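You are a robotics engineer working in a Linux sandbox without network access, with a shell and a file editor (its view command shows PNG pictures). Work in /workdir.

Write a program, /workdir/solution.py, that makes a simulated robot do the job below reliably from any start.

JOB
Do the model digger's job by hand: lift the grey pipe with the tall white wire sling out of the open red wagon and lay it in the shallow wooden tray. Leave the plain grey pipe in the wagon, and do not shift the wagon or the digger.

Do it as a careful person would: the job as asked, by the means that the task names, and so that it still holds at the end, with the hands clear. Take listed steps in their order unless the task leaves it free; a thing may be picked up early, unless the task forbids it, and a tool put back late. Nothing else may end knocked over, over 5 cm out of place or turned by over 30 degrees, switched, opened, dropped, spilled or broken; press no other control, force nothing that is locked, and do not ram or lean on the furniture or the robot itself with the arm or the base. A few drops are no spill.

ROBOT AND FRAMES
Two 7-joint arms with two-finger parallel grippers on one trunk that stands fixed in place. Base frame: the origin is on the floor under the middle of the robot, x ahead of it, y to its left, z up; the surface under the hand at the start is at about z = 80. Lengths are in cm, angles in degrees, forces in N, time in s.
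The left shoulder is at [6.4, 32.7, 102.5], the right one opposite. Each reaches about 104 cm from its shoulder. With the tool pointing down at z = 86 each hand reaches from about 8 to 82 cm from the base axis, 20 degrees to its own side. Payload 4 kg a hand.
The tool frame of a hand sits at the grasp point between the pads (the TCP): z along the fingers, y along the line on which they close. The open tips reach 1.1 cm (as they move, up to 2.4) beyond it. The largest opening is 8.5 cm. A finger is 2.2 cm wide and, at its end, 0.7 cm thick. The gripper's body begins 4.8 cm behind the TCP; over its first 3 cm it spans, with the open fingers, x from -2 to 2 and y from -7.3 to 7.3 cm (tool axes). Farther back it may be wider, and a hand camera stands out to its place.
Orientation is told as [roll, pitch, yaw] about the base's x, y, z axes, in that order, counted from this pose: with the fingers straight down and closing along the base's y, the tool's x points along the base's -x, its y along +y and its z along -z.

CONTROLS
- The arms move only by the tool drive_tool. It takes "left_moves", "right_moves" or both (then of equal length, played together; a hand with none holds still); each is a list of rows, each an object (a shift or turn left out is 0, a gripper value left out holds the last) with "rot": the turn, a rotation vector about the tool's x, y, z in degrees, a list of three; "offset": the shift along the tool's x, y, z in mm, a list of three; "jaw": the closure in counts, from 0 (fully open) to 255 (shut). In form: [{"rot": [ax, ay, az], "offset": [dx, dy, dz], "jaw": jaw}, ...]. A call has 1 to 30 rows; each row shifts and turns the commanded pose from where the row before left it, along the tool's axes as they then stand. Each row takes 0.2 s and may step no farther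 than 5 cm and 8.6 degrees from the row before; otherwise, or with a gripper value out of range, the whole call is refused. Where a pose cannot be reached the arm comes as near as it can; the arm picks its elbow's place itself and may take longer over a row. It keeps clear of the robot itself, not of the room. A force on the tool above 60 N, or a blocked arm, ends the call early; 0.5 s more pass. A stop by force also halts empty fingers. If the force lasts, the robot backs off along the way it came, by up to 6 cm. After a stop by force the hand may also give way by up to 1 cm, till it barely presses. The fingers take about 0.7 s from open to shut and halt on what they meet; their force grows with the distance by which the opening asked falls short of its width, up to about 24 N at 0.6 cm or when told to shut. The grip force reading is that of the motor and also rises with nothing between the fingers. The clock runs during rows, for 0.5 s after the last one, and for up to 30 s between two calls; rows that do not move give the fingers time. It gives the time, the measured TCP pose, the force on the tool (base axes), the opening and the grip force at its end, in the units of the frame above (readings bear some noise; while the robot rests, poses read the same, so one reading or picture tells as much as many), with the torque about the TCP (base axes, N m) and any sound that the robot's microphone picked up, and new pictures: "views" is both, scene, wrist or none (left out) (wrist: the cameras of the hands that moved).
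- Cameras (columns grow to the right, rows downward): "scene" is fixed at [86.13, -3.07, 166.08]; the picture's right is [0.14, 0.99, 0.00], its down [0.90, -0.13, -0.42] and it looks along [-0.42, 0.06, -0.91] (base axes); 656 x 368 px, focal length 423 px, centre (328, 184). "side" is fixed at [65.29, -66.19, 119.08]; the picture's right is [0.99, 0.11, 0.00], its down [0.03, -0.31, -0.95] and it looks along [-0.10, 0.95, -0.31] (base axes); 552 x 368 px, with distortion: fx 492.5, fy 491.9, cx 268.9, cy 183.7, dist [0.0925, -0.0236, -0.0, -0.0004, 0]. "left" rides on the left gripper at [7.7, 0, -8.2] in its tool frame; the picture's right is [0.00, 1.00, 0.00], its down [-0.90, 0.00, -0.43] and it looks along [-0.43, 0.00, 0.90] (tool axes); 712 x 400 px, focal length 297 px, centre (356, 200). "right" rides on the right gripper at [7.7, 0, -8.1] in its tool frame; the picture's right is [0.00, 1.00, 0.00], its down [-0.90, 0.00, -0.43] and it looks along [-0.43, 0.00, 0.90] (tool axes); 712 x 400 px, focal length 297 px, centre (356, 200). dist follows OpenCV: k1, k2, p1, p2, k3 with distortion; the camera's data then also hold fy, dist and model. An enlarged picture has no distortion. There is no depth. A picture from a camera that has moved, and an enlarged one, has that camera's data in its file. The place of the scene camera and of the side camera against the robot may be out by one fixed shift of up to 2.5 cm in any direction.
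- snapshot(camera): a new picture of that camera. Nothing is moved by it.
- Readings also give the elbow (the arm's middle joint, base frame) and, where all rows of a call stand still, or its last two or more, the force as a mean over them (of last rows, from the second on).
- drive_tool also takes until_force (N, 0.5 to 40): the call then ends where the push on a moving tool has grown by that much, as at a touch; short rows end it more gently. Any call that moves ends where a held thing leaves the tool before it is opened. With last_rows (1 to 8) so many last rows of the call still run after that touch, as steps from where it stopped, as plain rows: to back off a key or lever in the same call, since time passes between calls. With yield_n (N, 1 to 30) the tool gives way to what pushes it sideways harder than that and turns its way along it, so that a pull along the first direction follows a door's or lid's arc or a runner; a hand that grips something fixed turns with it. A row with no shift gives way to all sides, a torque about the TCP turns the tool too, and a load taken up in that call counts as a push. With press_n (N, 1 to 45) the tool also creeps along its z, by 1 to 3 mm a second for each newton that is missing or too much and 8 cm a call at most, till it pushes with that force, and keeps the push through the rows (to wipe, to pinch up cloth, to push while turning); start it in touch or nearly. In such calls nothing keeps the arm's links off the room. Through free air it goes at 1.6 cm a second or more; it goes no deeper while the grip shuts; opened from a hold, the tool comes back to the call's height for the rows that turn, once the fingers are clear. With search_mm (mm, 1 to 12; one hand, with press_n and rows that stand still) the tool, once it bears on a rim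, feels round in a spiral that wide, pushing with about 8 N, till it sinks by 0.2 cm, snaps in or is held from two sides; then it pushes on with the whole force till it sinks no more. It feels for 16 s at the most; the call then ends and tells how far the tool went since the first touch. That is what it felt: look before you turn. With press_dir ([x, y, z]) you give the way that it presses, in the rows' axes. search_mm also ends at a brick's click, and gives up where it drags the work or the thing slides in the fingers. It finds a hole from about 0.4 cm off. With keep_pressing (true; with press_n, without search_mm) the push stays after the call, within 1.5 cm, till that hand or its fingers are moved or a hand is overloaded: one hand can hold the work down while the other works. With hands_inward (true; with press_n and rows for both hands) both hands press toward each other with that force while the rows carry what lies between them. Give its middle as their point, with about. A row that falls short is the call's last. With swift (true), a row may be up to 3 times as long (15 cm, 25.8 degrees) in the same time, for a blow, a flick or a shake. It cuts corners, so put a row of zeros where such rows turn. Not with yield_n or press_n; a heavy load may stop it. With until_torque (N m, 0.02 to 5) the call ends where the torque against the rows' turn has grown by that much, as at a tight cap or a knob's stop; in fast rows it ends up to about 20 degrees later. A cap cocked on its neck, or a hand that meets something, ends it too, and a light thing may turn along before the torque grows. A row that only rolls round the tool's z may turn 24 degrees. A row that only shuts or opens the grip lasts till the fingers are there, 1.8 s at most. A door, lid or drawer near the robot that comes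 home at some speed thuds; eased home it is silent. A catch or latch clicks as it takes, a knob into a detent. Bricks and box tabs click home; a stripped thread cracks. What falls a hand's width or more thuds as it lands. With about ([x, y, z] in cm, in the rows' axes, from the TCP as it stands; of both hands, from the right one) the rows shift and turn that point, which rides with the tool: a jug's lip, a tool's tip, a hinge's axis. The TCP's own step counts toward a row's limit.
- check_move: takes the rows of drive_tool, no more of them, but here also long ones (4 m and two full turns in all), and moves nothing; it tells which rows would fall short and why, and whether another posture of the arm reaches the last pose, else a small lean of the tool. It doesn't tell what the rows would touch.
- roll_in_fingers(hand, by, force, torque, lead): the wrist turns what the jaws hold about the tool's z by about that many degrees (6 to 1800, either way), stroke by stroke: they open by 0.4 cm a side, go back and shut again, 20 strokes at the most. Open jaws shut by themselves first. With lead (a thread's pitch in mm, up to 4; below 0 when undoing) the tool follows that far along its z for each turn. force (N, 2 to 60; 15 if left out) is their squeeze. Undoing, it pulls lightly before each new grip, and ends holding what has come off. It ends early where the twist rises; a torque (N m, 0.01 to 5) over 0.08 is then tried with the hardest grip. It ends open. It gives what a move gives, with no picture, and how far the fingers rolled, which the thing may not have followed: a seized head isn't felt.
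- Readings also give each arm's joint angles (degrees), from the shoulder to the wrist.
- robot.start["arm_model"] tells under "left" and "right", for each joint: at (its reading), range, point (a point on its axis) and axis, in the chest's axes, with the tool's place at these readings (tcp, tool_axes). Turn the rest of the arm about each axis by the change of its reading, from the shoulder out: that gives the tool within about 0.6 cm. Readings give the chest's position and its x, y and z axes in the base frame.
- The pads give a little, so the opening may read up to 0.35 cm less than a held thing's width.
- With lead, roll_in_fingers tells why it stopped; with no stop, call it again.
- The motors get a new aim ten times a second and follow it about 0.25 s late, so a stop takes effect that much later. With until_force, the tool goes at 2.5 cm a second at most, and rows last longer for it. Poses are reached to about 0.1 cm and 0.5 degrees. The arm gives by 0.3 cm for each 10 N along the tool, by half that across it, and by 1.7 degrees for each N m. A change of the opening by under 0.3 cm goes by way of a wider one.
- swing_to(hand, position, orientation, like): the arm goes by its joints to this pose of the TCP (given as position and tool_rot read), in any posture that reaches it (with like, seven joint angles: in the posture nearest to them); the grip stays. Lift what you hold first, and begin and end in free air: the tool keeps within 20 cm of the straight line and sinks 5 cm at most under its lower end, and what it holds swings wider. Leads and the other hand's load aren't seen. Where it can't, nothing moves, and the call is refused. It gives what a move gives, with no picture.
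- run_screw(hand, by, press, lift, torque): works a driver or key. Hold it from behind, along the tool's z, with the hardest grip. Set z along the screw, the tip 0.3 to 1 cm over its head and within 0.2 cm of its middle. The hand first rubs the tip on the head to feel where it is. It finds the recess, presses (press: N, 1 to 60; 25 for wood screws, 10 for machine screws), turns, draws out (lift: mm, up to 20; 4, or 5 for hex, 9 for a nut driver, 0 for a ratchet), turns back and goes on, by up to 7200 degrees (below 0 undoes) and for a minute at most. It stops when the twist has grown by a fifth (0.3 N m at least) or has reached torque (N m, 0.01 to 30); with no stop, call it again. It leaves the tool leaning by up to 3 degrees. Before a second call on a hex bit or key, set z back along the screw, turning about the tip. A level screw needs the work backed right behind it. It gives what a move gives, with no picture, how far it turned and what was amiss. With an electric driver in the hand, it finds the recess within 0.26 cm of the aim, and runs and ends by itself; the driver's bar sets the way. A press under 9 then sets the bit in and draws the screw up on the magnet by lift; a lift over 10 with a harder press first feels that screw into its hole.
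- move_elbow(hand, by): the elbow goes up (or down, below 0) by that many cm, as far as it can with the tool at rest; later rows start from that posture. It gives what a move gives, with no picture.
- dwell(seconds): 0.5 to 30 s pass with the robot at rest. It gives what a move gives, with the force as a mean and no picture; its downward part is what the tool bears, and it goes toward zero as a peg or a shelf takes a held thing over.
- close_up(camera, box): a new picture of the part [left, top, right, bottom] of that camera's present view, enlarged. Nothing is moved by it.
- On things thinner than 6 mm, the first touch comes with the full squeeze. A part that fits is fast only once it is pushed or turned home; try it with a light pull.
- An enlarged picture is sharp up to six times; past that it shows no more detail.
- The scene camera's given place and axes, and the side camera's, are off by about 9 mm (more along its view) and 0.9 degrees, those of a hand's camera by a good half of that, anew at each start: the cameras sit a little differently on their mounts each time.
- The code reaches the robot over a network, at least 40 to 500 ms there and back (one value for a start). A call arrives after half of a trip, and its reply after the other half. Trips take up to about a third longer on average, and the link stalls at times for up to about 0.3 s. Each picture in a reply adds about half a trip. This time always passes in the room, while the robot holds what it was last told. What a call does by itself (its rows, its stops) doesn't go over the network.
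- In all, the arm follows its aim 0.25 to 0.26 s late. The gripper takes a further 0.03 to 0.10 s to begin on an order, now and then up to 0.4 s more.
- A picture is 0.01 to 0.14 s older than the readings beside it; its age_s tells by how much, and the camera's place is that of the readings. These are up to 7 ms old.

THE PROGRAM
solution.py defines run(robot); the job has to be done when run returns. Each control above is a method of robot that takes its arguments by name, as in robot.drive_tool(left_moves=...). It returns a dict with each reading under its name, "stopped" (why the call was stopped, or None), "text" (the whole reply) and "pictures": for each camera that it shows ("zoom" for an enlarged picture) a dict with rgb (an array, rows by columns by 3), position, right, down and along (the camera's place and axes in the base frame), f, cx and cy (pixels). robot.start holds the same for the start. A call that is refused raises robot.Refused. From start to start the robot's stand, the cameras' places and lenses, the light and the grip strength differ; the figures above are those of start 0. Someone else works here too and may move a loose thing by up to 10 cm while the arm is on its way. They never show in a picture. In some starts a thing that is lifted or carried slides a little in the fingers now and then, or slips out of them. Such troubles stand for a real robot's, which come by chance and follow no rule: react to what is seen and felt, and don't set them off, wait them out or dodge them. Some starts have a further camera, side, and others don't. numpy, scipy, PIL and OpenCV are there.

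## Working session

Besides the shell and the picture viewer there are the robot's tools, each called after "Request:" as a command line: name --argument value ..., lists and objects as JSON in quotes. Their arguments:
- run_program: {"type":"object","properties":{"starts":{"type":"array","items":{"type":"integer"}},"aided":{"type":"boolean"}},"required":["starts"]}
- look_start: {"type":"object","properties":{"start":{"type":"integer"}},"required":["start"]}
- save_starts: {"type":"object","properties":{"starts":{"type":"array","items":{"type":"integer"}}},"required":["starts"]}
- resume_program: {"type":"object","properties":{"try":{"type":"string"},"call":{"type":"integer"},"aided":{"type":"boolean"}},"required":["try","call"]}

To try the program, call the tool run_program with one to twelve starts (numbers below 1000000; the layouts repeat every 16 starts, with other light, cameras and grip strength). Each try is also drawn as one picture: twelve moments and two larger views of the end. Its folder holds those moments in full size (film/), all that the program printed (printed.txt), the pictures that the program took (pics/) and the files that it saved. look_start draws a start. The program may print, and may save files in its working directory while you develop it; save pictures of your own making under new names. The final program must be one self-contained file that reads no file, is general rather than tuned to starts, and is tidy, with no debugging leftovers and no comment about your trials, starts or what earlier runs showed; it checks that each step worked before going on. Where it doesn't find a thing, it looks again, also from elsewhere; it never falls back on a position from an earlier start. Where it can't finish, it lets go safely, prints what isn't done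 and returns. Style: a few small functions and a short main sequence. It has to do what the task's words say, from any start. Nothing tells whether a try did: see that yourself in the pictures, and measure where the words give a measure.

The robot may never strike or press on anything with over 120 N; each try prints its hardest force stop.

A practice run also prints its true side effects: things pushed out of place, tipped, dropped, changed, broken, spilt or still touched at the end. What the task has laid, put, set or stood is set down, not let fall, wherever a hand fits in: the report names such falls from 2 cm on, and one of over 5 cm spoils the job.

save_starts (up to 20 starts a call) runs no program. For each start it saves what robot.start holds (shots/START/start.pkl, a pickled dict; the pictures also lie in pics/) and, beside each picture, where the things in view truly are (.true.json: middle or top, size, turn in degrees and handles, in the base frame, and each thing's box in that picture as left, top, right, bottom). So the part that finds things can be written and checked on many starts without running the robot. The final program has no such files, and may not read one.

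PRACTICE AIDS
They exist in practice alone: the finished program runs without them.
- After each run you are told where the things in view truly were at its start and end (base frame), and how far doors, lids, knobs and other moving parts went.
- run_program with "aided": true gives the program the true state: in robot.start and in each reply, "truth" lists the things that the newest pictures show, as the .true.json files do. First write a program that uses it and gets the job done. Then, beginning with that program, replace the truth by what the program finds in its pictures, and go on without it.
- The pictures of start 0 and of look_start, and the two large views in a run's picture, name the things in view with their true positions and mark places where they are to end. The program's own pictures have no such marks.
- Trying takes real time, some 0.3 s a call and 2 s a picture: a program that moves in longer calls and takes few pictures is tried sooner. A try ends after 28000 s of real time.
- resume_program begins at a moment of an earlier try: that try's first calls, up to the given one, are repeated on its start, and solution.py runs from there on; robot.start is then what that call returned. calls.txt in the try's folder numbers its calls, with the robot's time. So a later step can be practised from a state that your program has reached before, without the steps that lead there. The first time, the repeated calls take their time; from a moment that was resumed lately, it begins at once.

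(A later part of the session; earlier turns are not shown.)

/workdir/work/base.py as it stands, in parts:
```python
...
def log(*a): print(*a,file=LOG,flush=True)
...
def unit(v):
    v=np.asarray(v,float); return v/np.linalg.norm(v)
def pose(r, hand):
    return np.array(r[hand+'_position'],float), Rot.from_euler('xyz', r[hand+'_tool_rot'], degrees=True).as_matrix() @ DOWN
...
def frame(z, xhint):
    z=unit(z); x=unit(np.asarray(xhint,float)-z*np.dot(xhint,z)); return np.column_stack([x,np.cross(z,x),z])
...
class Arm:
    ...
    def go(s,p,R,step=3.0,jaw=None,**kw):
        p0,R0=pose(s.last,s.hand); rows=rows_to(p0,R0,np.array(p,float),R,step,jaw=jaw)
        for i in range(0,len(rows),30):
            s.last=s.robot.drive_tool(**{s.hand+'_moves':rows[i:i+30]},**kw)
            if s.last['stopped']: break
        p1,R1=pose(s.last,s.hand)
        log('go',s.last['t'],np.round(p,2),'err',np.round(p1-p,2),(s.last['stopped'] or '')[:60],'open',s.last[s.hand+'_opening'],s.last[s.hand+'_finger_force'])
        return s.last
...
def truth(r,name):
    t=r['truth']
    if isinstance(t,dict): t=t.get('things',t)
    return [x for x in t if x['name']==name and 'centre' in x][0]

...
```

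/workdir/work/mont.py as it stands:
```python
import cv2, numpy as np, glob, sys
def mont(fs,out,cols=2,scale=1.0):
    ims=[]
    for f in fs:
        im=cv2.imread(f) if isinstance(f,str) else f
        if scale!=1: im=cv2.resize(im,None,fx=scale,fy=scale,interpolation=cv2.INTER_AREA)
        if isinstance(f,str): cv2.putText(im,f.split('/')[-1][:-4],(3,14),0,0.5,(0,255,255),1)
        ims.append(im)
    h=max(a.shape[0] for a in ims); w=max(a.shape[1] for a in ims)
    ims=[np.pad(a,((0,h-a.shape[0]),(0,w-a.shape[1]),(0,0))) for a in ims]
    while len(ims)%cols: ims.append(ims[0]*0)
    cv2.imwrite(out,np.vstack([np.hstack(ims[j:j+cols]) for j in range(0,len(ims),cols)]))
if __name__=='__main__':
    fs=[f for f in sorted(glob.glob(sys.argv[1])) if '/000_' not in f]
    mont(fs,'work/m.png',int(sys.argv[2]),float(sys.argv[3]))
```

Request:
run_program --starts '[1,2,3,4,5,6,8,9,10,11]' --aided true

```text
start 1: the program crashed; ended at 17 s after 13 calls; force stops 0; side effects: slung pipe is still touched; picture: runs/011_start1/film.png
truly, at the start (base frame, cm): pipe with the wire sling middle [83.9, 2.7, 89.2], turned -90.0 degrees; pipe tray top [66.0, 0.0, 80.3], turned -90.0 degrees; pipe tray middle [66.0, 0.0, 81.0], turned -90.0 degrees
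truly, at the end (base frame, cm): pipe with the wire sling middle [82.0, 2.6, 93.3], turned -91.0 degrees; pipe tray top [66.0, 0.0, 80.3], turned -90.0 degrees; lifting hook middle [85.8, 4.3, 98.3], turned to -0.0 degrees (shut 0.0, open 70.0); brown digger bucket middle [88.1, 3.7, 96.9], turned -117.0 degrees; digger coupler middle [87.7, 3.9, 99.6], turned to -0.0 degrees (shut 0.0, open 22.0); bucket link middle [87.0, 4.0, 101.2], turned to 0.0 degrees (shut 0.0, open 80.0); bucket rocker middle [88.2, 3.7, 101.9], turned to -0.0 degrees (shut 0.0, open 80.0); grey pipe middle [81.5, 2.9, 86.3], turned -90.0 degrees; servo push rod middle [90.0, 1.8, 104.2], turned to 0.0 degrees (shut 0.0, open 80.0); red wagon middle [84.4, 2.5, 84.0], turned -90.0 degrees; digger stick middle [92.1, 2.7, 105.3], turned to -0.0 degrees (shut 0.0, open 28.0); servo horn middle [92.1, 1.4, 106.1], turned to -0.0 degrees (shut 0.0, open 80.0); red wagon third wheelset middle [84.4, 8.6, 82.3], turned to 0.0 degrees (shut 0.0, open 360.0); digger boom middle [96.7, 1.6, 99.1], turned to 20.0 degrees (shut 0.0, open 24.0); red wagon second wheelset middle [84.4, -3.8, 82.3], turned to 0.0 degrees (shut 0.0, open 360.0); stick servo horn middle [95.4, 1.9, 104.8], turned to -0.0 degrees (shut 0.0, open 80.0)
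truly, parts that move: bucket link turns from 0 (shut) to 80 (open) degrees: 0 at the start, 0 to 0 on the way, 0 at the end; digger coupler turns from 0 (shut) to 22 (open) degrees: -0 at the start, -0 to -0 on the way, -0 at the end; bucket rocker turns from 0 (shut) to 80 (open) degrees: -0 at the start, -0 to -0 on the way, -0 at the end; servo push rod turns from 0 (shut) to 80 (open) degrees: 0 at the start, 0 to 0 on the way, 0 at the end; red wagon third wheelset turns from 0 (shut) to 360 (open) degrees: 0 at the start, 0 to 0 on the way, 0 at the end; red wagon second wheelset turns from 0 (shut) to 360 (open) degrees: 0 at the start, 0 to 0 on the way, 0 at the end; digger stick turns from 0 (shut) to 28 (open) degrees: -0 at the start, -0 to -0 on the way, -0 at the end; red wagon fourth wheelset turns from 0 (shut) to 360 (open) degrees: 0 at the start, 0 to 0 on the way, 0 at the end
Traceback (most recent call last):
  File "solution.py", line 89, in run
    T2=np.array(truth(robot.snapshot(camera='scene'),'pipe tray')['centre']); log('traymoved',T2-T); T=T2
                ~~~~~^^^^^^^^^^^^^^^^^^^^^^^^^^^^^^^^^^^^^^^^^^^^
  File "solution.py", line 41, in truth
    return [x for x in t if x['name']==name and 'centre' in x][0]
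           ~~~~~~~~~~~~~~~~~~~~~~~~~~~~~~~~~~~~~~~~~~~~~~~~~~~^^^
IndexError: list index out of range

start 2: the program crashed; ended at 18 s after 13 calls; force stops 0; side effects: slung pipe is still touched; picture: runs/011_start2/film.png
truly, at the start (base frame, cm): pipe with the wire sling middle [78.9, 2.7, 89.2], turned -90.0 degrees; pipe tray top [61.0, 0.0, 80.3], turned -90.0 degrees; pipe tray middle [61.0, 0.0, 81.0], turned -90.0 degrees; bucket link middle [82.0, 4.0, 101.2], turned to 0.0 degrees (shut 0.0, open 80.0); grey pipe middle [76.5, 2.9, 86.3], turned -90.0 degrees; bucket rocker middle [83.2, 3.7, 101.9], turned to -0.0 degrees (shut 0.0, open 80.0); red wagon coupling loop middle [79.4, -12.2, 83.3], turned to -0.0 degrees (shut 0.0, open 50.0); digger coupler middle [82.7, 3.9, 99.6], turned to -0.0 degrees (shut 0.0, open 22.0); brown digger bucket middle [83.1, 3.7, 96.9], turned -117.0 degrees; red wagon first wheelset middle [79.4, -9.1, 82.3], turned to 0.0 degrees (shut 0.0, open 360.0); servo push rod middle [85.1, 1.8, 104.3], turned to 0.0 degrees (shut 0.0, open 80.0); red wagon second wheelset middle [79.4, -3.8, 82.3], turned to 0.0 degrees (shut 0.0, open 360.0)
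truly, at the end (base frame, cm): pipe with the wire sling middle [77.3, 2.7, 93.3], turned -93.0 degrees; pipe tray top [61.0, 0.0, 80.3], turned -90.0 degrees; lifting hook middle [80.8, 4.3, 98.3], turned to -0.0 degrees (shut 0.0, open 70.0); brown digger bucket middle [83.1, 3.7, 96.9], turned -117.0 degrees; digger coupler middle [82.7, 3.9, 99.6], turned to -0.0 degrees (shut 0.0, open 22.0); bucket link middle [82.0, 4.0, 101.2], turned to 0.0 degrees (shut 0.0, open 80.0); bucket rocker middle [83.2, 3.7, 101.9], turned to -0.0 degrees (shut 0.0, open 80.0); grey pipe middle [76.5, 2.9, 86.3], turned -90.0 degrees; servo push rod middle [85.0, 1.8, 104.2], turned to 0.0 degrees (shut 0.0, open 80.0); red wagon middle [79.4, 2.5, 84.0], turned -90.0 degrees; digger stick middle [87.1, 2.7, 105.3], turned to -0.0 degrees (shut 0.0, open 28.0); servo horn middle [87.1, 1.4, 106.1], turned to -0.0 degrees (shut 0.0, open 80.0); red wagon third wheelset middle [79.4, 8.6, 82.3], turned to 0.0 degrees (shut 0.0, open 360.0); digger boom middle [91.7, 1.6, 99.1], turned to 20.0 degrees (shut 0.0, open 24.0); stick servo horn middle [90.4, 1.9, 104.8], turned to -0.0 degrees (shut 0.0, open 80.0); stick push rod middle [90.6, 2.0, 107.3], turned to 0.0 degrees (shut 0.0, open 80.0)
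truly, parts that move: bucket link turns from 0 (shut) to 80 (open) degrees: 0 at the start, 0 to 0 on the way, 0 at the end; bucket rocker turns from 0 (shut) to 80 (open) degrees: -0 at the start, -0 to -0 on the way, -0 at the end; red wagon coupling loop turns from 0 (shut) to 50 (open) degrees: -0 at the start, -0 to -0 on the way, -0 at the end; digger coupler turns from 0 (shut) to 22 (open) degrees: -0 at the start, -0 to -0 on the way, -0 at the end; red wagon first wheelset turns from 0 (shut) to 360 (open) degrees: 0 at the start, 0 to 0 on the way, 0 at the end; servo push rod turns from 0 (shut) to 80 (open) degrees: 0 at the start, 0 to 0 on the way, 0 at the end; red wagon second wheelset turns from 0 (shut) to 360 (open) degrees: 0 at the start, 0 to 0 on the way, 0 at the end; red wagon third wheelset turns from 0 (shut) to 360 (open) degrees: 0 at the start, 0 to 0 on the way, 0 at the end
Traceback (most recent call last):
  File "solution.py", line 89, in run
    T2=np.array(truth(robot.snapshot(camera='scene'),'pipe tray')['centre']); log('traymoved',T2-T); T=T2
                ~~~~~^^^^^^^^^^^^^^^^^^^^^^^^^^^^^^^^^^^^^^^^^^^^
  File "solution.py", line 41, in truth
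    return [x for x in t if x['name']==name and 'centre' in x][0]
           ~~~~~~~~~~~~~~~~~~~~~~~~~~~~~~~~~~~~~~~~~~~~~~~~~~~^^^
IndexError: list index out of range

start 3: the program crashed; ended at 18 s after 13 calls; force stops 0; side effects: slung pipe is still touched; picture: runs/011_start3/film.png
truly, at the start (base frame, cm): pipe with the wire sling middle [78.9, 7.7, 89.2], turned -90.0 degrees; pipe tray top [61.0, 5.0, 80.3], turned -90.0 degrees; pipe tray middle [61.0, 5.0, 81.0], turned -90.0 degrees; lifting hook middle [80.8, 9.3, 98.3], turned to -0.0 degrees (shut 0.0, open 70.0); bucket link middle [82.0, 9.0, 101.2], turned to 0.0 degrees (shut 0.0, open 80.0); bucket rocker middle [83.2, 8.7, 101.9], turned to -0.0 degrees (shut 0.0, open 80.0); digger coupler middle [82.7, 8.9, 99.6], turned to -0.0 degrees (shut 0.0, open 22.0); servo push rod middle [85.1, 6.8, 104.3], turned to 0.0 degrees (shut 0.0, open 80.0); grey pipe middle [76.5, 7.9, 86.3], turned -90.0 degrees; brown digger bucket middle [83.1, 8.7, 96.9], turned -117.0 degrees; red wagon coupling loop middle [79.4, -7.2, 83.3], turned to -0.0 degrees (shut 0.0, open 50.0)
truly, at the end (base frame, cm): pipe with the wire sling middle [77.1, 7.7, 93.3], turned -92.0 degrees; pipe tray top [61.0, 5.0, 80.3], turned -90.0 degrees; lifting hook middle [80.8, 9.3, 98.3], turned to -0.0 degrees (shut 0.0, open 70.0); brown digger bucket middle [83.1, 8.7, 96.9], turned -117.0 degrees; digger coupler middle [82.7, 8.9, 99.6], turned to -0.0 degrees (shut 0.0, open 22.0); bucket link middle [82.0, 9.0, 101.2], turned to 0.0 degrees (shut 0.0, open 80.0); bucket rocker middle [83.2, 8.7, 101.9], turned to -0.0 degrees (shut 0.0, open 80.0); grey pipe middle [76.5, 7.9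, 86.3], turned -90.0 degrees; servo push rod middle [85.1, 6.8, 104.2], turned to 0.0 degrees (shut 0.0, open 80.0); red wagon middle [79.4, 7.5, 84.0], turned -90.0 degrees; digger stick middle [87.1, 7.7, 105.3], turned to -0.0 degrees (shut 0.0, open 28.0); servo horn middle [87.1, 6.4, 106.1], turned to -0.0 degrees (shut 0.0, open 80.0); red wagon third wheelset middle [79.4, 13.6, 82.3], turned to 0.0 degrees (shut 0.0, open 360.0); red wagon second wheelset middle [79.4, 1.2, 82.3], turned to 0.0 degrees (shut 0.0, open 360.0); digger boom middle [91.7, 6.6, 99.1], turned to 20.0 degrees (shut 0.0, open 24.0); red wagon fourth wheelset middle [79.4, 18.8, 82.3], turned to 0.0 degrees (shut 0.0, open 360.0)
truly, parts that move: lifting hook turns from 0 (shut) to 70 (open) degrees: -0 at the start, -0 to -0 on the way, -0 at the end; bucket link turns from 0 (shut) to 80 (open) degrees: 0 at the start, 0 to 0 on the way, 0 at the end; bucket rocker turns from 0 (shut) to 80 (open) degrees: -0 at the start, -0 to -0 on the way, -0 at the end; digger coupler turns from 0 (shut) to 22 (open) degrees: -0 at the start, -0 to -0 on the way, -0 at the end; servo push rod turns from 0 (shut) to 80 (open) degrees: 0 at the start, 0 to 0 on the way, 0 at the end; red wagon coupling loop turns from 0 (shut) to 50 (open) degrees: -0 at the start, -0 to -0 on the way, -0 at the end; red wagon third wheelset turns from 0 (shut) to 360 (open) degrees: 0 at the start, 0 to 0 on the way, 0 at the end; red wagon second wheelset turns from 0 (shut) to 360 (open) degrees: 0 at the start, 0 to 0 on the way, 0 at the end
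Traceback (most recent call last):
  File "solution.py", line 89, in run
    T2=np.array(truth(robot.snapshot(camera='scene'),'pipe tray')['centre']); log('traymoved',T2-T); T=T2
                ~~~~~^^^^^^^^^^^^^^^^^^^^^^^^^^^^^^^^^^^^^^^^^^^^
  File "solution.py", line 41, in truth
    return [x for x in t if x['name']==name and 'centre' in x][0]
           ~~~~~~~~~~~~~~~~~~~~~~~~~~~~~~~~~~~~~~~~~~~~~~~~~~~^^^
IndexError: list index out of range

start 4: the program crashed; ended at 17 s after 13 calls; force stops 0; side effects: slung pipe is still touched; picture: runs/011_start4/film.png
truly, at the start (base frame, cm): pipe with the wire sling middle [83.9, 2.7, 89.2], turned -90.0 degrees; pipe tray top [66.0, 0.0, 80.3], turned -90.0 degrees; pipe tray middle [66.0, 0.0, 81.0], turned -90.0 degrees
truly, at the end (base frame, cm): pipe with the wire sling middle [82.0, 2.7, 93.3], turned -90.0 degrees; pipe tray top [66.0, 0.0, 80.3], turned -90.0 degrees; lifting hook middle [85.8, 4.3, 98.3], turned to -0.0 degrees (shut 0.0, open 70.0); brown digger bucket middle [88.1, 3.8, 96.9], turned -117.0 degrees; digger coupler middle [87.7, 3.9, 99.6], turned to -0.0 degrees (shut 0.0, open 22.0); bucket link middle [87.0, 4.1, 101.2], turned to 0.0 degrees (shut 0.0, open 80.0); bucket rocker middle [88.2, 3.8, 101.9], turned to -0.0 degrees (shut 0.0, open 80.0); grey pipe middle [81.5, 2.9, 86.3], turned -90.0 degrees; servo push rod middle [90.0, 1.8, 104.2], turned to 0.0 degrees (shut 0.0, open 80.0); red wagon middle [84.4, 2.5, 84.0], turned -90.0 degrees; digger stick middle [92.1, 2.7, 105.3], turned to -0.0 degrees (shut 0.0, open 28.0); servo horn middle [92.1, 1.4, 106.1], turned to -0.0 degrees (shut 0.0, open 80.0); red wagon third wheelset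 middle [84.4, 8.6, 82.3], turned to 0.0 degrees (shut 0.0, open 360.0); digger boom middle [96.7, 1.7, 99.1], turned to 20.0 degrees (shut 0.0, open 24.0); red wagon second wheelset middle [84.4, -3.8, 82.3], turned to 0.0 degrees (shut 0.0, open 360.0); red wagon fourth wheelset middle [84.4, 13.8, 82.3], turned to 0.0 degrees (shut 0.0, open 360.0)
truly, parts that move: lifting hook turns from 0 (shut) to 70 (open) degrees: -0 at the start, -0 to -0 on the way, -0 at the end; bucket link turns from 0 (shut) to 80 (open) degrees: 0 at the start, 0 to 0 on the way, 0 at the end; digger coupler turns from 0 (shut) to 22 (open) degrees: -0 at the start, -0 to -0 on the way, -0 at the end; bucket rocker turns from 0 (shut) to 80 (open) degrees: -0 at the start, -0 to -0 on the way, -0 at the end; servo push rod turns from 0 (shut) to 80 (open) degrees: 0 at the start, 0 to 0 on the way, 0 at the end; red wagon third wheelset turns from 0 (shut) to 360 (open) degrees: 0 at the start, 0 to 0 on the way, 0 at the end; red wagon second wheelset turns from 0 (shut) to 360 (open) degrees: 0 at the start, 0 to 0 on the way, 0 at the end; red wagon fourth wheelset turns from 0 (shut) to 360 (open) degrees: 0 at the start, 0 to 0 on the way, 0 at the end
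Traceback (most recent call last):
  File "solution.py", line 89, in run
    T2=np.array(truth(robot.snapshot(camera='scene'),'pipe tray')['centre']); log('traymoved',T2-T); T=T2
                ~~~~~^^^^^^^^^^^^^^^^^^^^^^^^^^^^^^^^^^^^^^^^^^^^
  File "solution.py", line 41, in truth
    return [x for x in t if x['name']==name and 'centre' in x][0]
           ~~~~~~~~~~~~~~~~~~~~~~~~~~~~~~~~~~~~~~~~~~~~~~~~~~~^^^
IndexError: list index out of range

start 5: the program crashed; ended at 18 s after 13 calls; force stops 0; side effects: slung pipe is still touched; picture: runs/011_start5/film.png
truly, at the start (base frame, cm): pipe with the wire sling middle [78.9, 2.7, 89.2], turned -90.0 degrees; pipe tray top [61.0, 0.0, 80.3], turned -90.0 degrees; pipe tray middle [61.0, 0.0, 81.0], turned -90.0 degrees; bucket link middle [82.0, 4.1, 101.2], turned to 0.0 degrees (shut 0.0, open 80.0)
truly, at the end (base frame, cm): pipe with the wire sling middle [77.1, 2.5, 93.3], turned -93.0 degrees; pipe tray top [61.0, 0.0, 80.3], turned -90.0 degrees; lifting hook middle [80.8, 4.3, 98.3], turned to -0.0 degrees (shut 0.0, open 70.0); brown digger bucket middle [83.1, 3.8, 96.9], turned -117.0 degrees; digger coupler middle [82.7, 3.9, 99.6], turned to -0.0 degrees (shut 0.0, open 22.0); bucket link middle [82.0, 4.1, 101.2], turned to 0.0 degrees (shut 0.0, open 80.0); bucket rocker middle [83.2, 3.8, 101.9], turned to -0.0 degrees (shut 0.0, open 80.0); grey pipe middle [76.5, 2.9, 86.3], turned -90.0 degrees; servo push rod middle [85.0, 1.8, 104.2], turned to 0.0 degrees (shut 0.0, open 80.0); red wagon middle [79.4, 2.5, 84.0], turned -90.0 degrees; digger stick middle [87.1, 2.7, 105.3], turned to -0.0 degrees (shut 0.0, open 28.0); servo horn middle [87.1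, 1.4, 106.1], turned to -0.0 degrees (shut 0.0, open 80.0); red wagon third wheelset middle [79.4, 8.6, 82.3], turned to 0.0 degrees (shut 0.0, open 360.0); digger boom middle [91.7, 1.7, 99.1], turned to 20.0 degrees (shut 0.0, open 24.0); stick push rod middle [90.6, 2.1, 107.3], turned to 0.0 degrees (shut 0.0, open 80.0); red wagon fourth wheelset middle [79.4, 13.8, 82.3], turned to 0.0 degrees (shut 0.0, open 360.0)
truly, parts that move: bucket link turns from 0 (shut) to 80 (open) degrees: 0 at the start, 0 to 0 on the way, 0 at the end; digger coupler turns from 0 (shut) to 22 (open) degrees: -0 at the start, -0 to -0 on the way, -0 at the end; bucket rocker turns from 0 (shut) to 80 (open) degrees: -0 at the start, -0 to -0 on the way, -0 at the end; servo push rod turns from 0 (shut) to 80 (open) degrees: 0 at the start, 0 to 0 on the way, 0 at the end; red wagon third wheelset turns from 0 (shut) to 360 (open) degrees: 0 at the start, 0 to 0 on the way, 0 at the end; red wagon second wheelset turns from 0 (shut) to 360 (open) degrees: 0 at the start, 0 to 0 on the way, 0 at the end; red wagon fourth wheelset turns from 0 (shut) to 360 (open) degrees: 0 at the start, 0 to 0 on the way, 0 at the end; digger stick turns from 0 (shut) to 28 (open) degrees: -0 at the start, -0 to -0 on the way, -0 at the end
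Traceback (most recent call last):
  File "solution.py", line 89, in run
    T2=np.array(truth(robot.snapshot(camera='scene'),'pipe tray')['centre']); log('traymoved',T2-T); T=T2
                ~~~~~^^^^^^^^^^^^^^^^^^^^^^^^^^^^^^^^^^^^^^^^^^^^
  File "solution.py", line 41, in truth
    return [x for x in t if x['name']==name and 'centre' in x][0]
           ~~~~~~~~~~~~~~~~~~~~~~~~~~~~~~~~~~~~~~~~~~~~~~~~~~~^^^
IndexError: list index out of range

start 6: the program crashed; ended at 21 s after 13 calls; force stops 0; side effects: slung pipe is still touched; picture: runs/011_start6/film.png
truly, at the start (base frame, cm): pipe with the wire sling middle [78.9, 7.7, 89.2], turned -90.0 degrees; pipe tray top [61.0, 5.0, 80.3], turned -90.0 degrees; pipe tray middle [61.0, 5.0, 81.0], turned -90.0 degrees; lifting hook middle [80.8, 9.3, 98.3], turned to -0.0 degrees (shut 0.0, open 70.0); bucket link middle [82.0, 9.0, 101.2], turned to 0.0 degrees (shut 0.0, open 80.0); bucket rocker middle [83.2, 8.7, 101.9], turned to -0.0 degrees (shut 0.0, open 80.0); digger coupler middle [82.7, 8.9, 99.6], turned to -0.0 degrees (shut 0.0, open 22.0); servo push rod middle [85.1, 6.8, 104.3], turned to 0.0 degrees (shut 0.0, open 80.0); brown digger bucket middle [83.1, 8.7, 96.9], turned -117.0 degrees; grey pipe middle [76.5, 7.9, 86.3], turned -90.0 degrees
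truly, at the end (base frame, cm): pipe with the wire sling middle [77.0, 7.7, 93.2], turned -91.0 degrees; pipe tray top [61.0, 5.0, 80.3], turned -90.0 degrees; lifting hook middle [80.8, 9.3, 98.3], turned to -0.0 degrees (shut 0.0, open 70.0); brown digger bucket middle [83.1, 8.7, 96.9], turned -117.0 degrees; digger coupler middle [82.7, 8.9, 99.6], turned to -0.0 degrees (shut 0.0, open 22.0); bucket link middle [82.0, 9.0, 101.2], turned to 0.0 degrees (shut 0.0, open 80.0); bucket rocker middle [83.2, 8.7, 101.9], turned to -0.0 degrees (shut 0.0, open 80.0); grey pipe middle [76.5, 7.9, 86.3], turned -90.0 degrees; servo push rod middle [85.1, 6.8, 104.2], turned to 0.0 degrees (shut 0.0, open 80.0); red wagon middle [79.4, 7.5, 84.0], turned -90.0 degrees; digger stick middle [87.1, 7.7, 105.3], turned to -0.0 degrees (shut 0.0, open 28.0); servo horn middle [87.1, 6.4, 106.1], turned to -0.0 degrees (shut 0.0, open 80.0); red wagon third wheelset middle [79.4, 13.6, 82.3], turned to 0.0 degrees (shut 0.0, open 360.0); digger boom middle [91.7, 6.6, 99.1], turned to 20.0 degrees (shut 0.0, open 24.0); stick servo horn middle [90.4, 6.9, 104.8], turned to -0.0 degrees (shut 0.0, open 80.0); stick push rod middle [90.6, 7.0, 107.3], turned to 0.0 degrees (shut 0.0, open 80.0)
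truly, parts that move: lifting hook turns from 0 (shut) to 70 (open) degrees: -0 at the start, -0 to -0 on the way, -0 at the end; bucket link turns from 0 (shut) to 80 (open) degrees: 0 at the start, 0 to 0 on the way, 0 at the end; bucket rocker turns from 0 (shut) to 80 (open) degrees: -0 at the start, -0 to -0 on the way, -0 at the end; digger coupler turns from 0 (shut) to 22 (open) degrees: -0 at the start, -0 to -0 on the way, -0 at the end; servo push rod turns from 0 (shut) to 80 (open) degrees: 0 at the start, 0 to 0 on the way, 0 at the end; red wagon third wheelset turns from 0 (shut) to 360 (open) degrees: 0 at the start, 0 to 0 on the way, 0 at the end; red wagon second wheelset turns from 0 (shut) to 360 (open) degrees: 0 at the start, 0 to 0 on the way, 0 at the end; red wagon fourth wheelset turns from 0 (shut) to 360 (open) degrees: 0 at the start, 0 to 0 on the way, 0 at the end
Traceback (most recent call last):
  File "solution.py", line 89, in run
    T2=np.array(truth(robot.snapshot(camera='scene'),'pipe tray')['centre']); log('traymoved',T2-T); T=T2
                ~~~~~^^^^^^^^^^^^^^^^^^^^^^^^^^^^^^^^^^^^^^^^^^^^
  File "solution.py", line 41, in truth
    return [x for x in t if x['name']==name and 'centre' in x][0]
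           ~~~~~~~~~~~~~~~~~~~~~~~~~~~~~~~~~~~~~~~~~~~~~~~~~~~^^^
IndexError: list index out of range

start 8: the program crashed; ended at 19 s after 13 calls; force stops 0; side effects: slung pipe is still touched; picture: runs/011_start8/film.png
truly, at the start (base frame, cm): pipe with the wire sling middle [78.9, 2.7, 89.2], turned -90.0 degrees; pipe tray top [61.0, 0.0, 80.3], turned -90.0 degrees; pipe tray middle [61.0, 0.0, 81.0], turned -90.0 degrees; bucket link middle [82.0, 4.0, 101.2], turned to 0.0 degrees (shut 0.0, open 80.0); grey pipe middle [76.5, 2.9, 86.3], turned -90.0 degrees; tied bundle of pipes middle [77.7, 33.3, 87.2], turned -90.0 degrees; digger coupler middle [82.7, 3.9, 99.6], turned to -0.0 degrees (shut 0.0, open 22.0); brown digger bucket middle [83.1, 3.7, 96.9], turned -117.0 degrees; bucket rocker middle [83.2, 3.7, 101.9], turned to -0.0 degrees (shut 0.0, open 80.0); yellow wagon coupling loop middle [79.4, 18.1, 83.3], turned to -0.0 degrees (shut 0.0, open 50.0); yellow wagon first wheelset middle [79.4, 21.2, 82.3], turned to -0.0 degrees (shut 0.0, open 360.0); red wagon fourth wheelset middle [79.4, 13.8, 82.3], turned to 0.0 degrees (shut 0.0, open 360.0)
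truly, at the end (base frame, cm): pipe with the wire sling middle [77.0, 2.8, 93.1], turned -91.0 degrees; pipe tray top [61.0, 0.0, 80.3], turned -90.0 degrees; lifting hook middle [80.8, 4.3, 98.3], turned to -0.0 degrees (shut 0.0, open 70.0); brown digger bucket middle [83.1, 3.7, 96.9], turned -117.0 degrees; digger coupler middle [82.7, 3.9, 99.6], turned to -0.0 degrees (shut 0.0, open 22.0); bucket link middle [82.0, 4.0, 101.2], turned to 0.0 degrees (shut 0.0, open 80.0); bucket rocker middle [83.2, 3.7, 101.9], turned to -0.0 degrees (shut 0.0, open 80.0); grey pipe middle [76.5, 2.9, 86.3], turned -90.0 degrees; servo push rod middle [85.0, 1.8, 104.2], turned to 0.0 degrees (shut 0.0, open 80.0); red wagon middle [79.4, 2.5, 84.0], turned -90.0 degrees; digger stick middle [87.1, 2.7, 105.3], turned to -0.0 degrees (shut 0.0, open 28.0); servo horn middle [87.1, 1.4, 106.1], turned to -0.0 degrees (shut 0.0, open 80.0); red wagon third wheelset middle [79.4, 8.6, 82.3], turned to 0.0 degrees (shut 0.0, open 360.0); red wagon second wheelset middle [79.4, -3.8, 82.3], turned to 0.0 degrees (shut 0.0, open 360.0); digger boom middle [91.7, 1.6, 99.1], turned to 20.0 degrees (shut 0.0, open 24.0); stick servo horn middle [90.4, 1.9, 104.8], turned to -0.0 degrees (shut 0.0, open 80.0)
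truly, parts that move: bucket link turns from 0 (shut) to 80 (open) degrees: 0 at the start, 0 to 0 on the way, 0 at the end; digger coupler turns from 0 (shut) to 22 (open) degrees: -0 at the start, -0 to -0 on the way, -0 at the end; bucket rocker turns from 0 (shut) to 80 (open) degrees: -0 at the start, -0 to -0 on the way, -0 at the end; yellow wagon coupling loop turns from 0 (shut) to 50 (open) degrees: -0 at the start, -0 to -0 on the way, -0 at the end; yellow wagon first wheelset turns from 0 (shut) to 360 (open) degrees: -0 at the start, -0 to -0 on the way, -0 at the end; red wagon fourth wheelset turns from 0 (shut) to 360 (open) degrees: 0 at the start, 0 to 0 on the way, 0 at the end; servo push rod turns from 0 (shut) to 80 (open) degrees: 0 at the start, 0 to 0 on the way, 0 at the end; red wagon third wheelset turns from 0 (shut) to 360 (open) degrees: 0 at the start, 0 to 0 on the way, 0 at the end
Traceback (most recent call last):
  File "solution.py", line 89, in run
    T2=np.array(truth(robot.snapshot(camera='scene'),'pipe tray')['centre']); log('traymoved',T2-T); T=T2
                ~~~~~^^^^^^^^^^^^^^^^^^^^^^^^^^^^^^^^^^^^^^^^^^^^
  File "solution.py", line 41, in truth
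    return [x for x in t if x['name']==name and 'centre' in x][0]
           ~~~~~~~~~~~~~~~~~~~~~~~~~~~~~~~~~~~~~~~~~~~~~~~~~~~^^^
IndexError: list index out of range

start 9: the program crashed; ended at 19 s after 13 calls; force stops 0; side effects: slung pipe is still touched; picture: runs/011_start9/film.png
truly, at the start (base frame, cm): pipe with the wire sling middle [78.9, 7.7, 89.2], turned -90.0 degrees; pipe tray top [61.0, 5.0, 80.3], turned -90.0 degrees; pipe tray middle [61.0, 5.0, 81.0], turned -90.0 degrees; lifting hook middle [80.8, 9.3, 98.3], turned to -0.0 degrees (shut 0.0, open 70.0); bucket link middle [82.0, 9.0, 101.2], turned to 0.0 degrees (shut 0.0, open 80.0); bucket rocker middle [83.2, 8.7, 101.9], turned to -0.0 degrees (shut 0.0, open 80.0); digger coupler middle [82.7, 8.9, 99.6], turned to -0.0 degrees (shut 0.0, open 22.0); brown digger bucket middle [83.1, 8.7, 96.9], turned -117.0 degrees
truly, at the end (base frame, cm): pipe with the wire sling middle [77.2, 7.7, 93.3], turned -92.0 degrees; pipe tray top [61.0, 5.0, 80.3], turned -90.0 degrees; lifting hook middle [80.8, 9.3, 98.3], turned to -0.0 degrees (shut 0.0, open 70.0); brown digger bucket middle [83.1, 8.7, 96.9], turned -117.0 degrees; digger coupler middle [82.7, 8.9, 99.6], turned to -0.0 degrees (shut 0.0, open 22.0); bucket link middle [82.0, 9.0, 101.2], turned to 0.0 degrees (shut 0.0, open 80.0); bucket rocker middle [83.2, 8.7, 101.9], turned to -0.0 degrees (shut 0.0, open 80.0); grey pipe middle [76.5, 7.9, 86.3], turned -90.0 degrees; servo push rod middle [85.1, 6.8, 104.2], turned to 0.0 degrees (shut 0.0, open 80.0); red wagon middle [79.4, 7.5, 84.0], turned -90.0 degrees; digger stick middle [87.1, 7.7, 105.3], turned to -0.0 degrees (shut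 0.0, open 28.0); servo horn middle [87.1, 6.4, 106.1], turned to -0.0 degrees (shut 0.0, open 80.0); red wagon third wheelset middle [79.4, 13.6, 82.3], turned to 0.0 degrees (shut 0.0, open 360.0); red wagon second wheelset middle [79.4, 1.2, 82.3], turned to 0.0 degrees (shut 0.0, open 360.0); digger boom middle [91.7, 6.6, 99.1], turned to 20.0 degrees (shut 0.0, open 24.0); stick servo horn middle [90.4, 6.9, 104.8], turned to -0.0 degrees (shut 0.0, open 80.0)
truly, parts that move: lifting hook turns from 0 (shut) to 70 (open) degrees: -0 at the start, -0 to -0 on the way, -0 at the end; bucket link turns from 0 (shut) to 80 (open) degrees: 0 at the start, 0 to 0 on the way, 0 at the end; bucket rocker turns from 0 (shut) to 80 (open) degrees: -0 at the start, -0 to -0 on the way, -0 at the end; digger coupler turns from 0 (shut) to 22 (open) degrees: -0 at the start, -0 to -0 on the way, -0 at the end; servo push rod turns from 0 (shut) to 80 (open) degrees: 0 at the start, 0 to 0 on the way, 0 at the end; red wagon third wheelset turns from 0 (shut) to 360 (open) degrees: 0 at the start, 0 to 0 on the way, 0 at the end; red wagon second wheelset turns from 0 (shut) to 360 (open) degrees: 0 at the start, 0 to 0 on the way, 0 at the end; red wagon fourth wheelset turns from 0 (shut) to 360 (open) degrees: 0 at the start, 0 to 0 on the way, 0 at the end
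Traceback (most recent call last):
  File "solution.py", line 89, in run
    T2=np.array(truth(robot.snapshot(camera='scene'),'pipe tray')['centre']); log('traymoved',T2-T); T=T2
                ~~~~~^^^^^^^^^^^^^^^^^^^^^^^^^^^^^^^^^^^^^^^^^^^^
  File "solution.py", line 41, in truth
    return [x for x in t if x['name']==name and 'centre' in x][0]
           ~~~~~~~~~~~~~~~~~~~~~~~~~~~~~~~~~~~~~~~~~~~~~~~~~~~^^^
IndexError: list index out of range

start 10: the program crashed; ended at 20 s after 13 calls; force stops 0; side effects: slung pipe is still touched; picture: runs/011_start10/film.png
truly, at the start (base frame, cm): pipe with the wire sling middle [83.9, 2.7, 89.2], turned -90.0 degrees; pipe tray top [66.0, 0.0, 80.3], turned -90.0 degrees; pipe tray middle [66.0, 0.0, 81.0], turned -90.0 degrees
truly, at the end (base frame, cm): pipe with the wire sling middle [82.0, 2.3, 93.2], turned -92.0 degrees; pipe tray top [66.0, 0.0, 80.3], turned -90.0 degrees; lifting hook middle [85.8, 4.3, 98.3], turned to -0.0 degrees (shut 0.0, open 70.0); brown digger bucket middle [88.1, 3.7, 96.9], turned -117.0 degrees; digger coupler middle [87.7, 3.9, 99.6], turned to -0.0 degrees (shut 0.0, open 22.0); bucket link middle [87.0, 4.0, 101.2], turned to 0.0 degrees (shut 0.0, open 80.0); bucket rocker middle [88.2, 3.7, 101.9], turned to -0.0 degrees (shut 0.0, open 80.0); grey pipe middle [81.5, 2.9, 86.3], turned -90.0 degrees; servo push rod middle [90.0, 1.8, 104.2], turned to 0.0 degrees (shut 0.0, open 80.0); red wagon middle [84.4, 2.5, 84.0], turned -90.0 degrees; digger stick middle [92.1, 2.7, 105.3], turned to -0.0 degrees (shut 0.0, open 28.0); servo horn middle [92.1, 1.4, 106.1], turned to -0.0 degrees (shut 0.0, open 80.0); red wagon third wheelset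 middle [84.4, 8.6, 82.3], turned to 0.0 degrees (shut 0.0, open 360.0); red wagon second wheelset middle [84.4, -3.8, 82.3], turned to 0.0 degrees (shut 0.0, open 360.0); digger boom middle [96.7, 1.6, 99.1], turned to 20.0 degrees (shut 0.0, open 24.0); stick servo horn middle [95.4, 1.9, 104.8], turned to -0.0 degrees (shut 0.0, open 80.0)
truly, parts that move: bucket link turns from 0 (shut) to 80 (open) degrees: 0 at the start, 0 to 0 on the way, 0 at the end; digger coupler turns from 0 (shut) to 22 (open) degrees: -0 at the start, -0 to -0 on the way, -0 at the end; bucket rocker turns from 0 (shut) to 80 (open) degrees: -0 at the start, -0 to -0 on the way, -0 at the end; servo push rod turns from 0 (shut) to 80 (open) degrees: 0 at the start, 0 to 0 on the way, 0 at the end; red wagon third wheelset turns from 0 (shut) to 360 (open) degrees: 0 at the start, 0 to 0 on the way, 0 at the end; red wagon second wheelset turns from 0 (shut) to 360 (open) degrees: 0 at the start, 0 to 0 on the way, 0 at the end; digger stick turns from 0 (shut) to 28 (open) degrees: -0 at the start, -0 to -0 on the way, -0 at the end; red wagon fourth wheelset turns from 0 (shut) to 360 (open) degrees: 0 at the start, 0 to 0 on the way, 0 at the end
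Traceback (most recent call last):
  File "solution.py", line 89, in run
    T2=np.array(truth(robot.snapshot(camera='scene'),'pipe tray')['centre']); log('traymoved',T2-T); T=T2
                ~~~~~^^^^^^^^^^^^^^^^^^^^^^^^^^^^^^^^^^^^^^^^^^^^
  File "solution.py", line 41, in truth
    return [x for x in t if x['name']==name and 'centre' in x][0]
           ~~~~~~~~~~~~~~~~~~~~~~~~~~~~~~~~~~~~~~~~~~~~~~~~~~~^^^
IndexError: list index out of range

start 11: the program crashed; ended at 17 s after 13 calls; force stops 0; side effects: slung pipe is still touched; picture: runs/011_start11/film.png
truly, at the start (base frame, cm): pipe with the wire sling middle [78.9, 2.7, 89.2], turned -90.0 degrees; pipe tray top [61.0, 0.0, 80.3], turned -90.0 degrees; pipe tray middle [61.0, 0.0, 81.0], turned -90.0 degrees
truly, at the end (base frame, cm): pipe with the wire sling middle [77.0, 2.6, 93.4], turned -90.0 degrees; pipe tray top [61.0, 0.0, 80.3], turned -90.0 degrees; lifting hook middle [80.8, 4.3, 98.3], turned to -0.0 degrees (shut 0.0, open 70.0); brown digger bucket middle [83.1, 3.7, 96.9], turned -117.0 degrees; digger coupler middle [82.7, 3.9, 99.6], turned to -0.0 degrees (shut 0.0, open 22.0); bucket link middle [82.0, 4.0, 101.2], turned to 0.0 degrees (shut 0.0, open 80.0); bucket rocker middle [83.2, 3.7, 101.9], turned to -0.0 degrees (shut 0.0, open 80.0); grey pipe middle [76.5, 2.9, 86.3], turned -90.0 degrees; servo push rod middle [85.0, 1.8, 104.2], turned to 0.0 degrees (shut 0.0, open 80.0); red wagon middle [79.4, 2.5, 84.0], turned -90.0 degrees; digger stick middle [87.1, 2.7, 105.3], turned to -0.0 degrees (shut 0.0, open 28.0); servo horn middle [87.1, 1.4, 106.1], turned to -0.0 degrees (shut 0.0, open 80.0); red wagon third wheelset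 middle [79.4, 8.6, 82.3], turned to 0.0 degrees (shut 0.0, open 360.0); digger boom middle [91.7, 1.6, 99.1], turned to 20.0 degrees (shut 0.0, open 24.0); red wagon fourth wheelset middle [79.4, 13.8, 82.3], turned to 0.0 degrees (shut 0.0, open 360.0); red wagon first wheelset middle [79.4, -9.1, 82.3], turned to 0.0 degrees (shut 0.0, open 360.0)
truly, parts that move: lifting hook turns from 0 (shut) to 70 (open) degrees: -0 at the start, -0 to -0 on the way, -0 at the end; bucket link turns from 0 (shut) to 80 (open) degrees: 0 at the start, 0 to 0 on the way, 0 at the end; digger coupler turns from 0 (shut) to 22 (open) degrees: -0 at the start, -0 to -0 on the way, -0 at the end; bucket rocker turns from 0 (shut) to 80 (open) degrees: -0 at the start, -0 to -0 on the way, -0 at the end; servo push rod turns from 0 (shut) to 80 (open) degrees: 0 at the start, 0 to 0 on the way, 0 at the end; red wagon third wheelset turns from 0 (shut) to 360 (open) degrees: 0 at the start, 0 to 0 on the way, 0 at the end; red wagon second wheelset turns from 0 (shut) to 360 (open) degrees: 0 at the start, 0 to 0 on the way, 0 at the end; digger stick turns from 0 (shut) to 28 (open) degrees: -0 at the start, -0 to -0 on the way, -0 at the end
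Traceback (most recent call last):
  File "solution.py", line 89, in run
    T2=np.array(truth(robot.snapshot(camera='scene'),'pipe tray')['centre']); log('traymoved',T2-T); T=T2
                ~~~~~^^^^^^^^^^^^^^^^^^^^^^^^^^^^^^^^^^^^^^^^^^^^
  File "solution.py", line 41, in truth
    return [x for x in t if x['name']==name and 'centre' in x][0]
           ~~~~~~~~~~~~~~~~~~~~~~~~~~~~~~~~~~~~~~~~~~~~~~~~~~~^^^
IndexError: list index out of range
```

```bash
cd /workdir
grep -h moved runs/011_*/log.txt | sort | uniq -c; python - <<'EOF'
import sys; sys.path.insert(0,'work')
from mont import mont
import cv2
fs=[cv2.imread(f'shots/{i}/pics/000_scene.png') if False else None for i in range(1)]
import glob
print(glob.glob('shots/1/pics/*'))
ims=[cv2.imread(glob.glob(f'shots/{i}/pics/*scene.png')[0]) for i in range(12)]
mont(ims,'work/m.png',3,0.7)
EOF
```

```text
     10 moved [0. 0. 0.]
['shots/1/pics/000_scene.png', 'shots/1/pics/000_left.json', 'shots/1/pics/000_left.png', 'shots/1/pics/000_side.true.json', 'shots/1/pics/000_scene.json', 'shots/1/pics/000_scene.true.json', 'shots/1/pics/000_right.true.json', 'shots/1/pics/000_right.png', 'shots/1/pics/000_left.true.json', 'shots/1/pics/000_side.json', 'shots/1/pics/000_right.json', 'shots/1/pics/000_side.png']
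```

View /workdir/work/m.png

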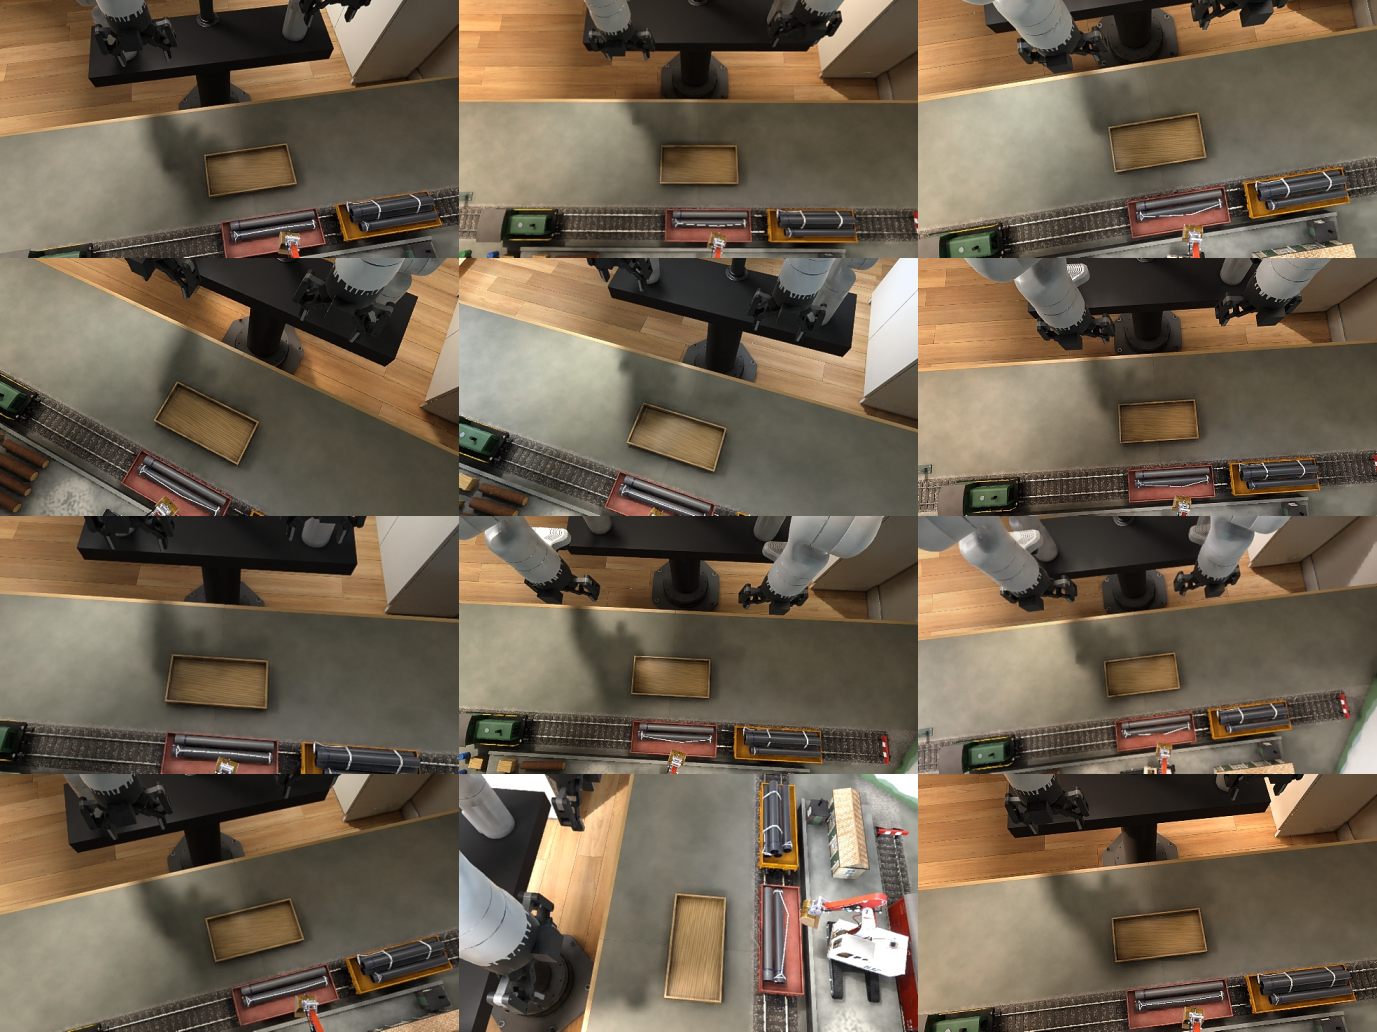

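```bash
cd /workdir
cat > work/exp8.py <<'EOF'

DATA=[]
def hookframe(e,roll,pitch):
    up=np.array([0,0,1.]); f=np.cross(e,up)
    R=frame(f,np.cos(np.radians(roll))*e+np.sin(np.radians(roll))*up)
    return Rot.from_rotvec(e*np.radians(pitch)).as_matrix()@R
def leg(t,along=1.9):
    c=np.array(t['centre']); ya=np.radians(t['yaw']+180); e=np.array([np.cos(ya),np.sin(ya),0]); up=np.array([0,0,1.])
    sl=np.radians(26.8); d=np.cos(sl)*e+np.sin(sl)*up
    apex=np.array([c[0],c[1],t['foot_top_z'][1]-0.05])+1.8*e
    return apex-along*d, e
def camaxes(c): return np.column_stack([c['right'],c['down'],c['along']])
def tool_for(robot,hand,eye,target,side):
    p,R=pose(robot.start,hand); c=robot.start['pictures'][hand]
    M=R.T@camaxes(c); o=R.T@(np.array(c['position'])-p)
    z=unit(target-eye); d=-unit(np.asarray(side,float)-z*np.dot(side,z)); C=np.column_stack([np.cross(d,z),d,z])
    Rt=Rot.from_matrix(C@M.T).as_matrix(); return eye-Rt@o,Rt
def top(r):
    return [np.array(x['top']) for x in r['truth'] if x['name']=='pipe tray' and 'top' in x]
def run(robot):
    t=truth(robot.start,'pipe with the wire sling') if any('sling' in x['name'] for x in robot.start['truth']) else None
    T=top(robot.start)[0]; c=T+[17.9,2.7,8.9]; W=c+[0.5,-0.2,-3.2]
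    a=Arm(robot,'right'); l=Arm(robot,'left')
    def show(tag,cams=('right','left')):
        for cam in cams:
            r=robot.snapshot(camera=cam); DATA.append((tag,cam,r['pictures'][cam],r['truth'],pose(a.last,'right')))
            s=[(np.round(np.array(x['centre'])-pose(a.last,'right')[0],1).tolist(),x['yaw'],x['tilt']) for x in r['truth'] if 'sling' in x['name']]
            if cam==cams[0]: log('   ',tag,s,top(r)); r0=r
        return r0
    for cam,pic in robot.start['pictures'].items(): DATA.append(('start',cam,pic,robot.start['truth'],pose(a.last,'right')))
    def rolled(r): return [0,np.cos(np.radians(r)),np.sin(np.radians(r))]
    l.go(*tool_for(robot,'left',T+[-14,34,40],T+[10,0,4],[-0.5,-1,0]),step=4.5); show('l1',('left',))
    for i,(eye,tg,roll) in enumerate([((-32,0,30),(-9,0,-3),0),((-27,-13,24),(-6,0,0),60),((-25,13,20),(-4,0,1),0),((-22,5,14),(0,0,3),35)]):
        a.last=robot.drive_tool(right_moves=[{'jaw':0}]) if False else a.last
        a.go(*tool_for(robot,'right',W+eye,W+tg,rolled(roll)),step=4.5); log(a.last['right_joint angles']); r=show('v%d'%i,('right',))
    l.go(*tool_for(robot,'left',T+[0,24,44],T+[6,0,4],[0,-1,0]),step=4.5); log(l.last['left_joint angles']); show('l2',('left',))
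    t=truth(r,'pipe with the wire sling'); c=np.array(t['centre'])
    w,e=leg(t); R=hookframe(e,25,0); z=R[:,2]; up=R[:,1]*np.sign(R[2,1]); g=w-1.0*z+0.3*up
    a.go(g-5*z,R,jaw=195); show('pre')
    a.go(g,R,step=1.0); a.go(g,R,step=1.0); show('at',('right',))
    a.last=robot.drive_tool(right_moves=[{'jaw':j} for j in (204,213,222,232,244)]); log('shut',a.last['right_opening'],a.last['right_finger_force'])
    a.go(g+[0.2,0,0.5],R,step=0.3); a.go(g+[0.15,0,1.6],R,step=0.4); a.go(g+[-0.3,0,2.7],R,step=0.4)
    a.go(g+[-2,0,4],R,step=0.6); show('lifted')
    sh=T-c-[1.5,0,0]; sh[2]=0
    a.go(g+sh+[0,0,4],R,step=1.5); 
    a.go(g+sh+[0,0,-1.0],R,step=1.0); show('near',('right','left','scene'))
    R2=hookframe(e,25,5); w2=g+1.0*z; z=R2[:,2]; g=w2-1.0*z; R=R2
    a.go(g+sh+[0,0,-4.1],R,step=0.5)
    a.last=robot.drive_tool(right_moves=[{'jaw':j} for j in (231,222,213,204,195)])
    a.go(g+sh+[0,0,-4.75]-0.25*up,R,step=0.2); show('down')
    p,_=pose(a.last,'right'); a.go(p-4*z,R,step=0.7); show('end')
    a.go(p-10*z+[0,0,10],R); show('final')
    pickle.dump(DATA,open('data.pkl','wb'))
EOF
cat work/base.py work/exp8.py > solution.py
```

```text
(no output)
```

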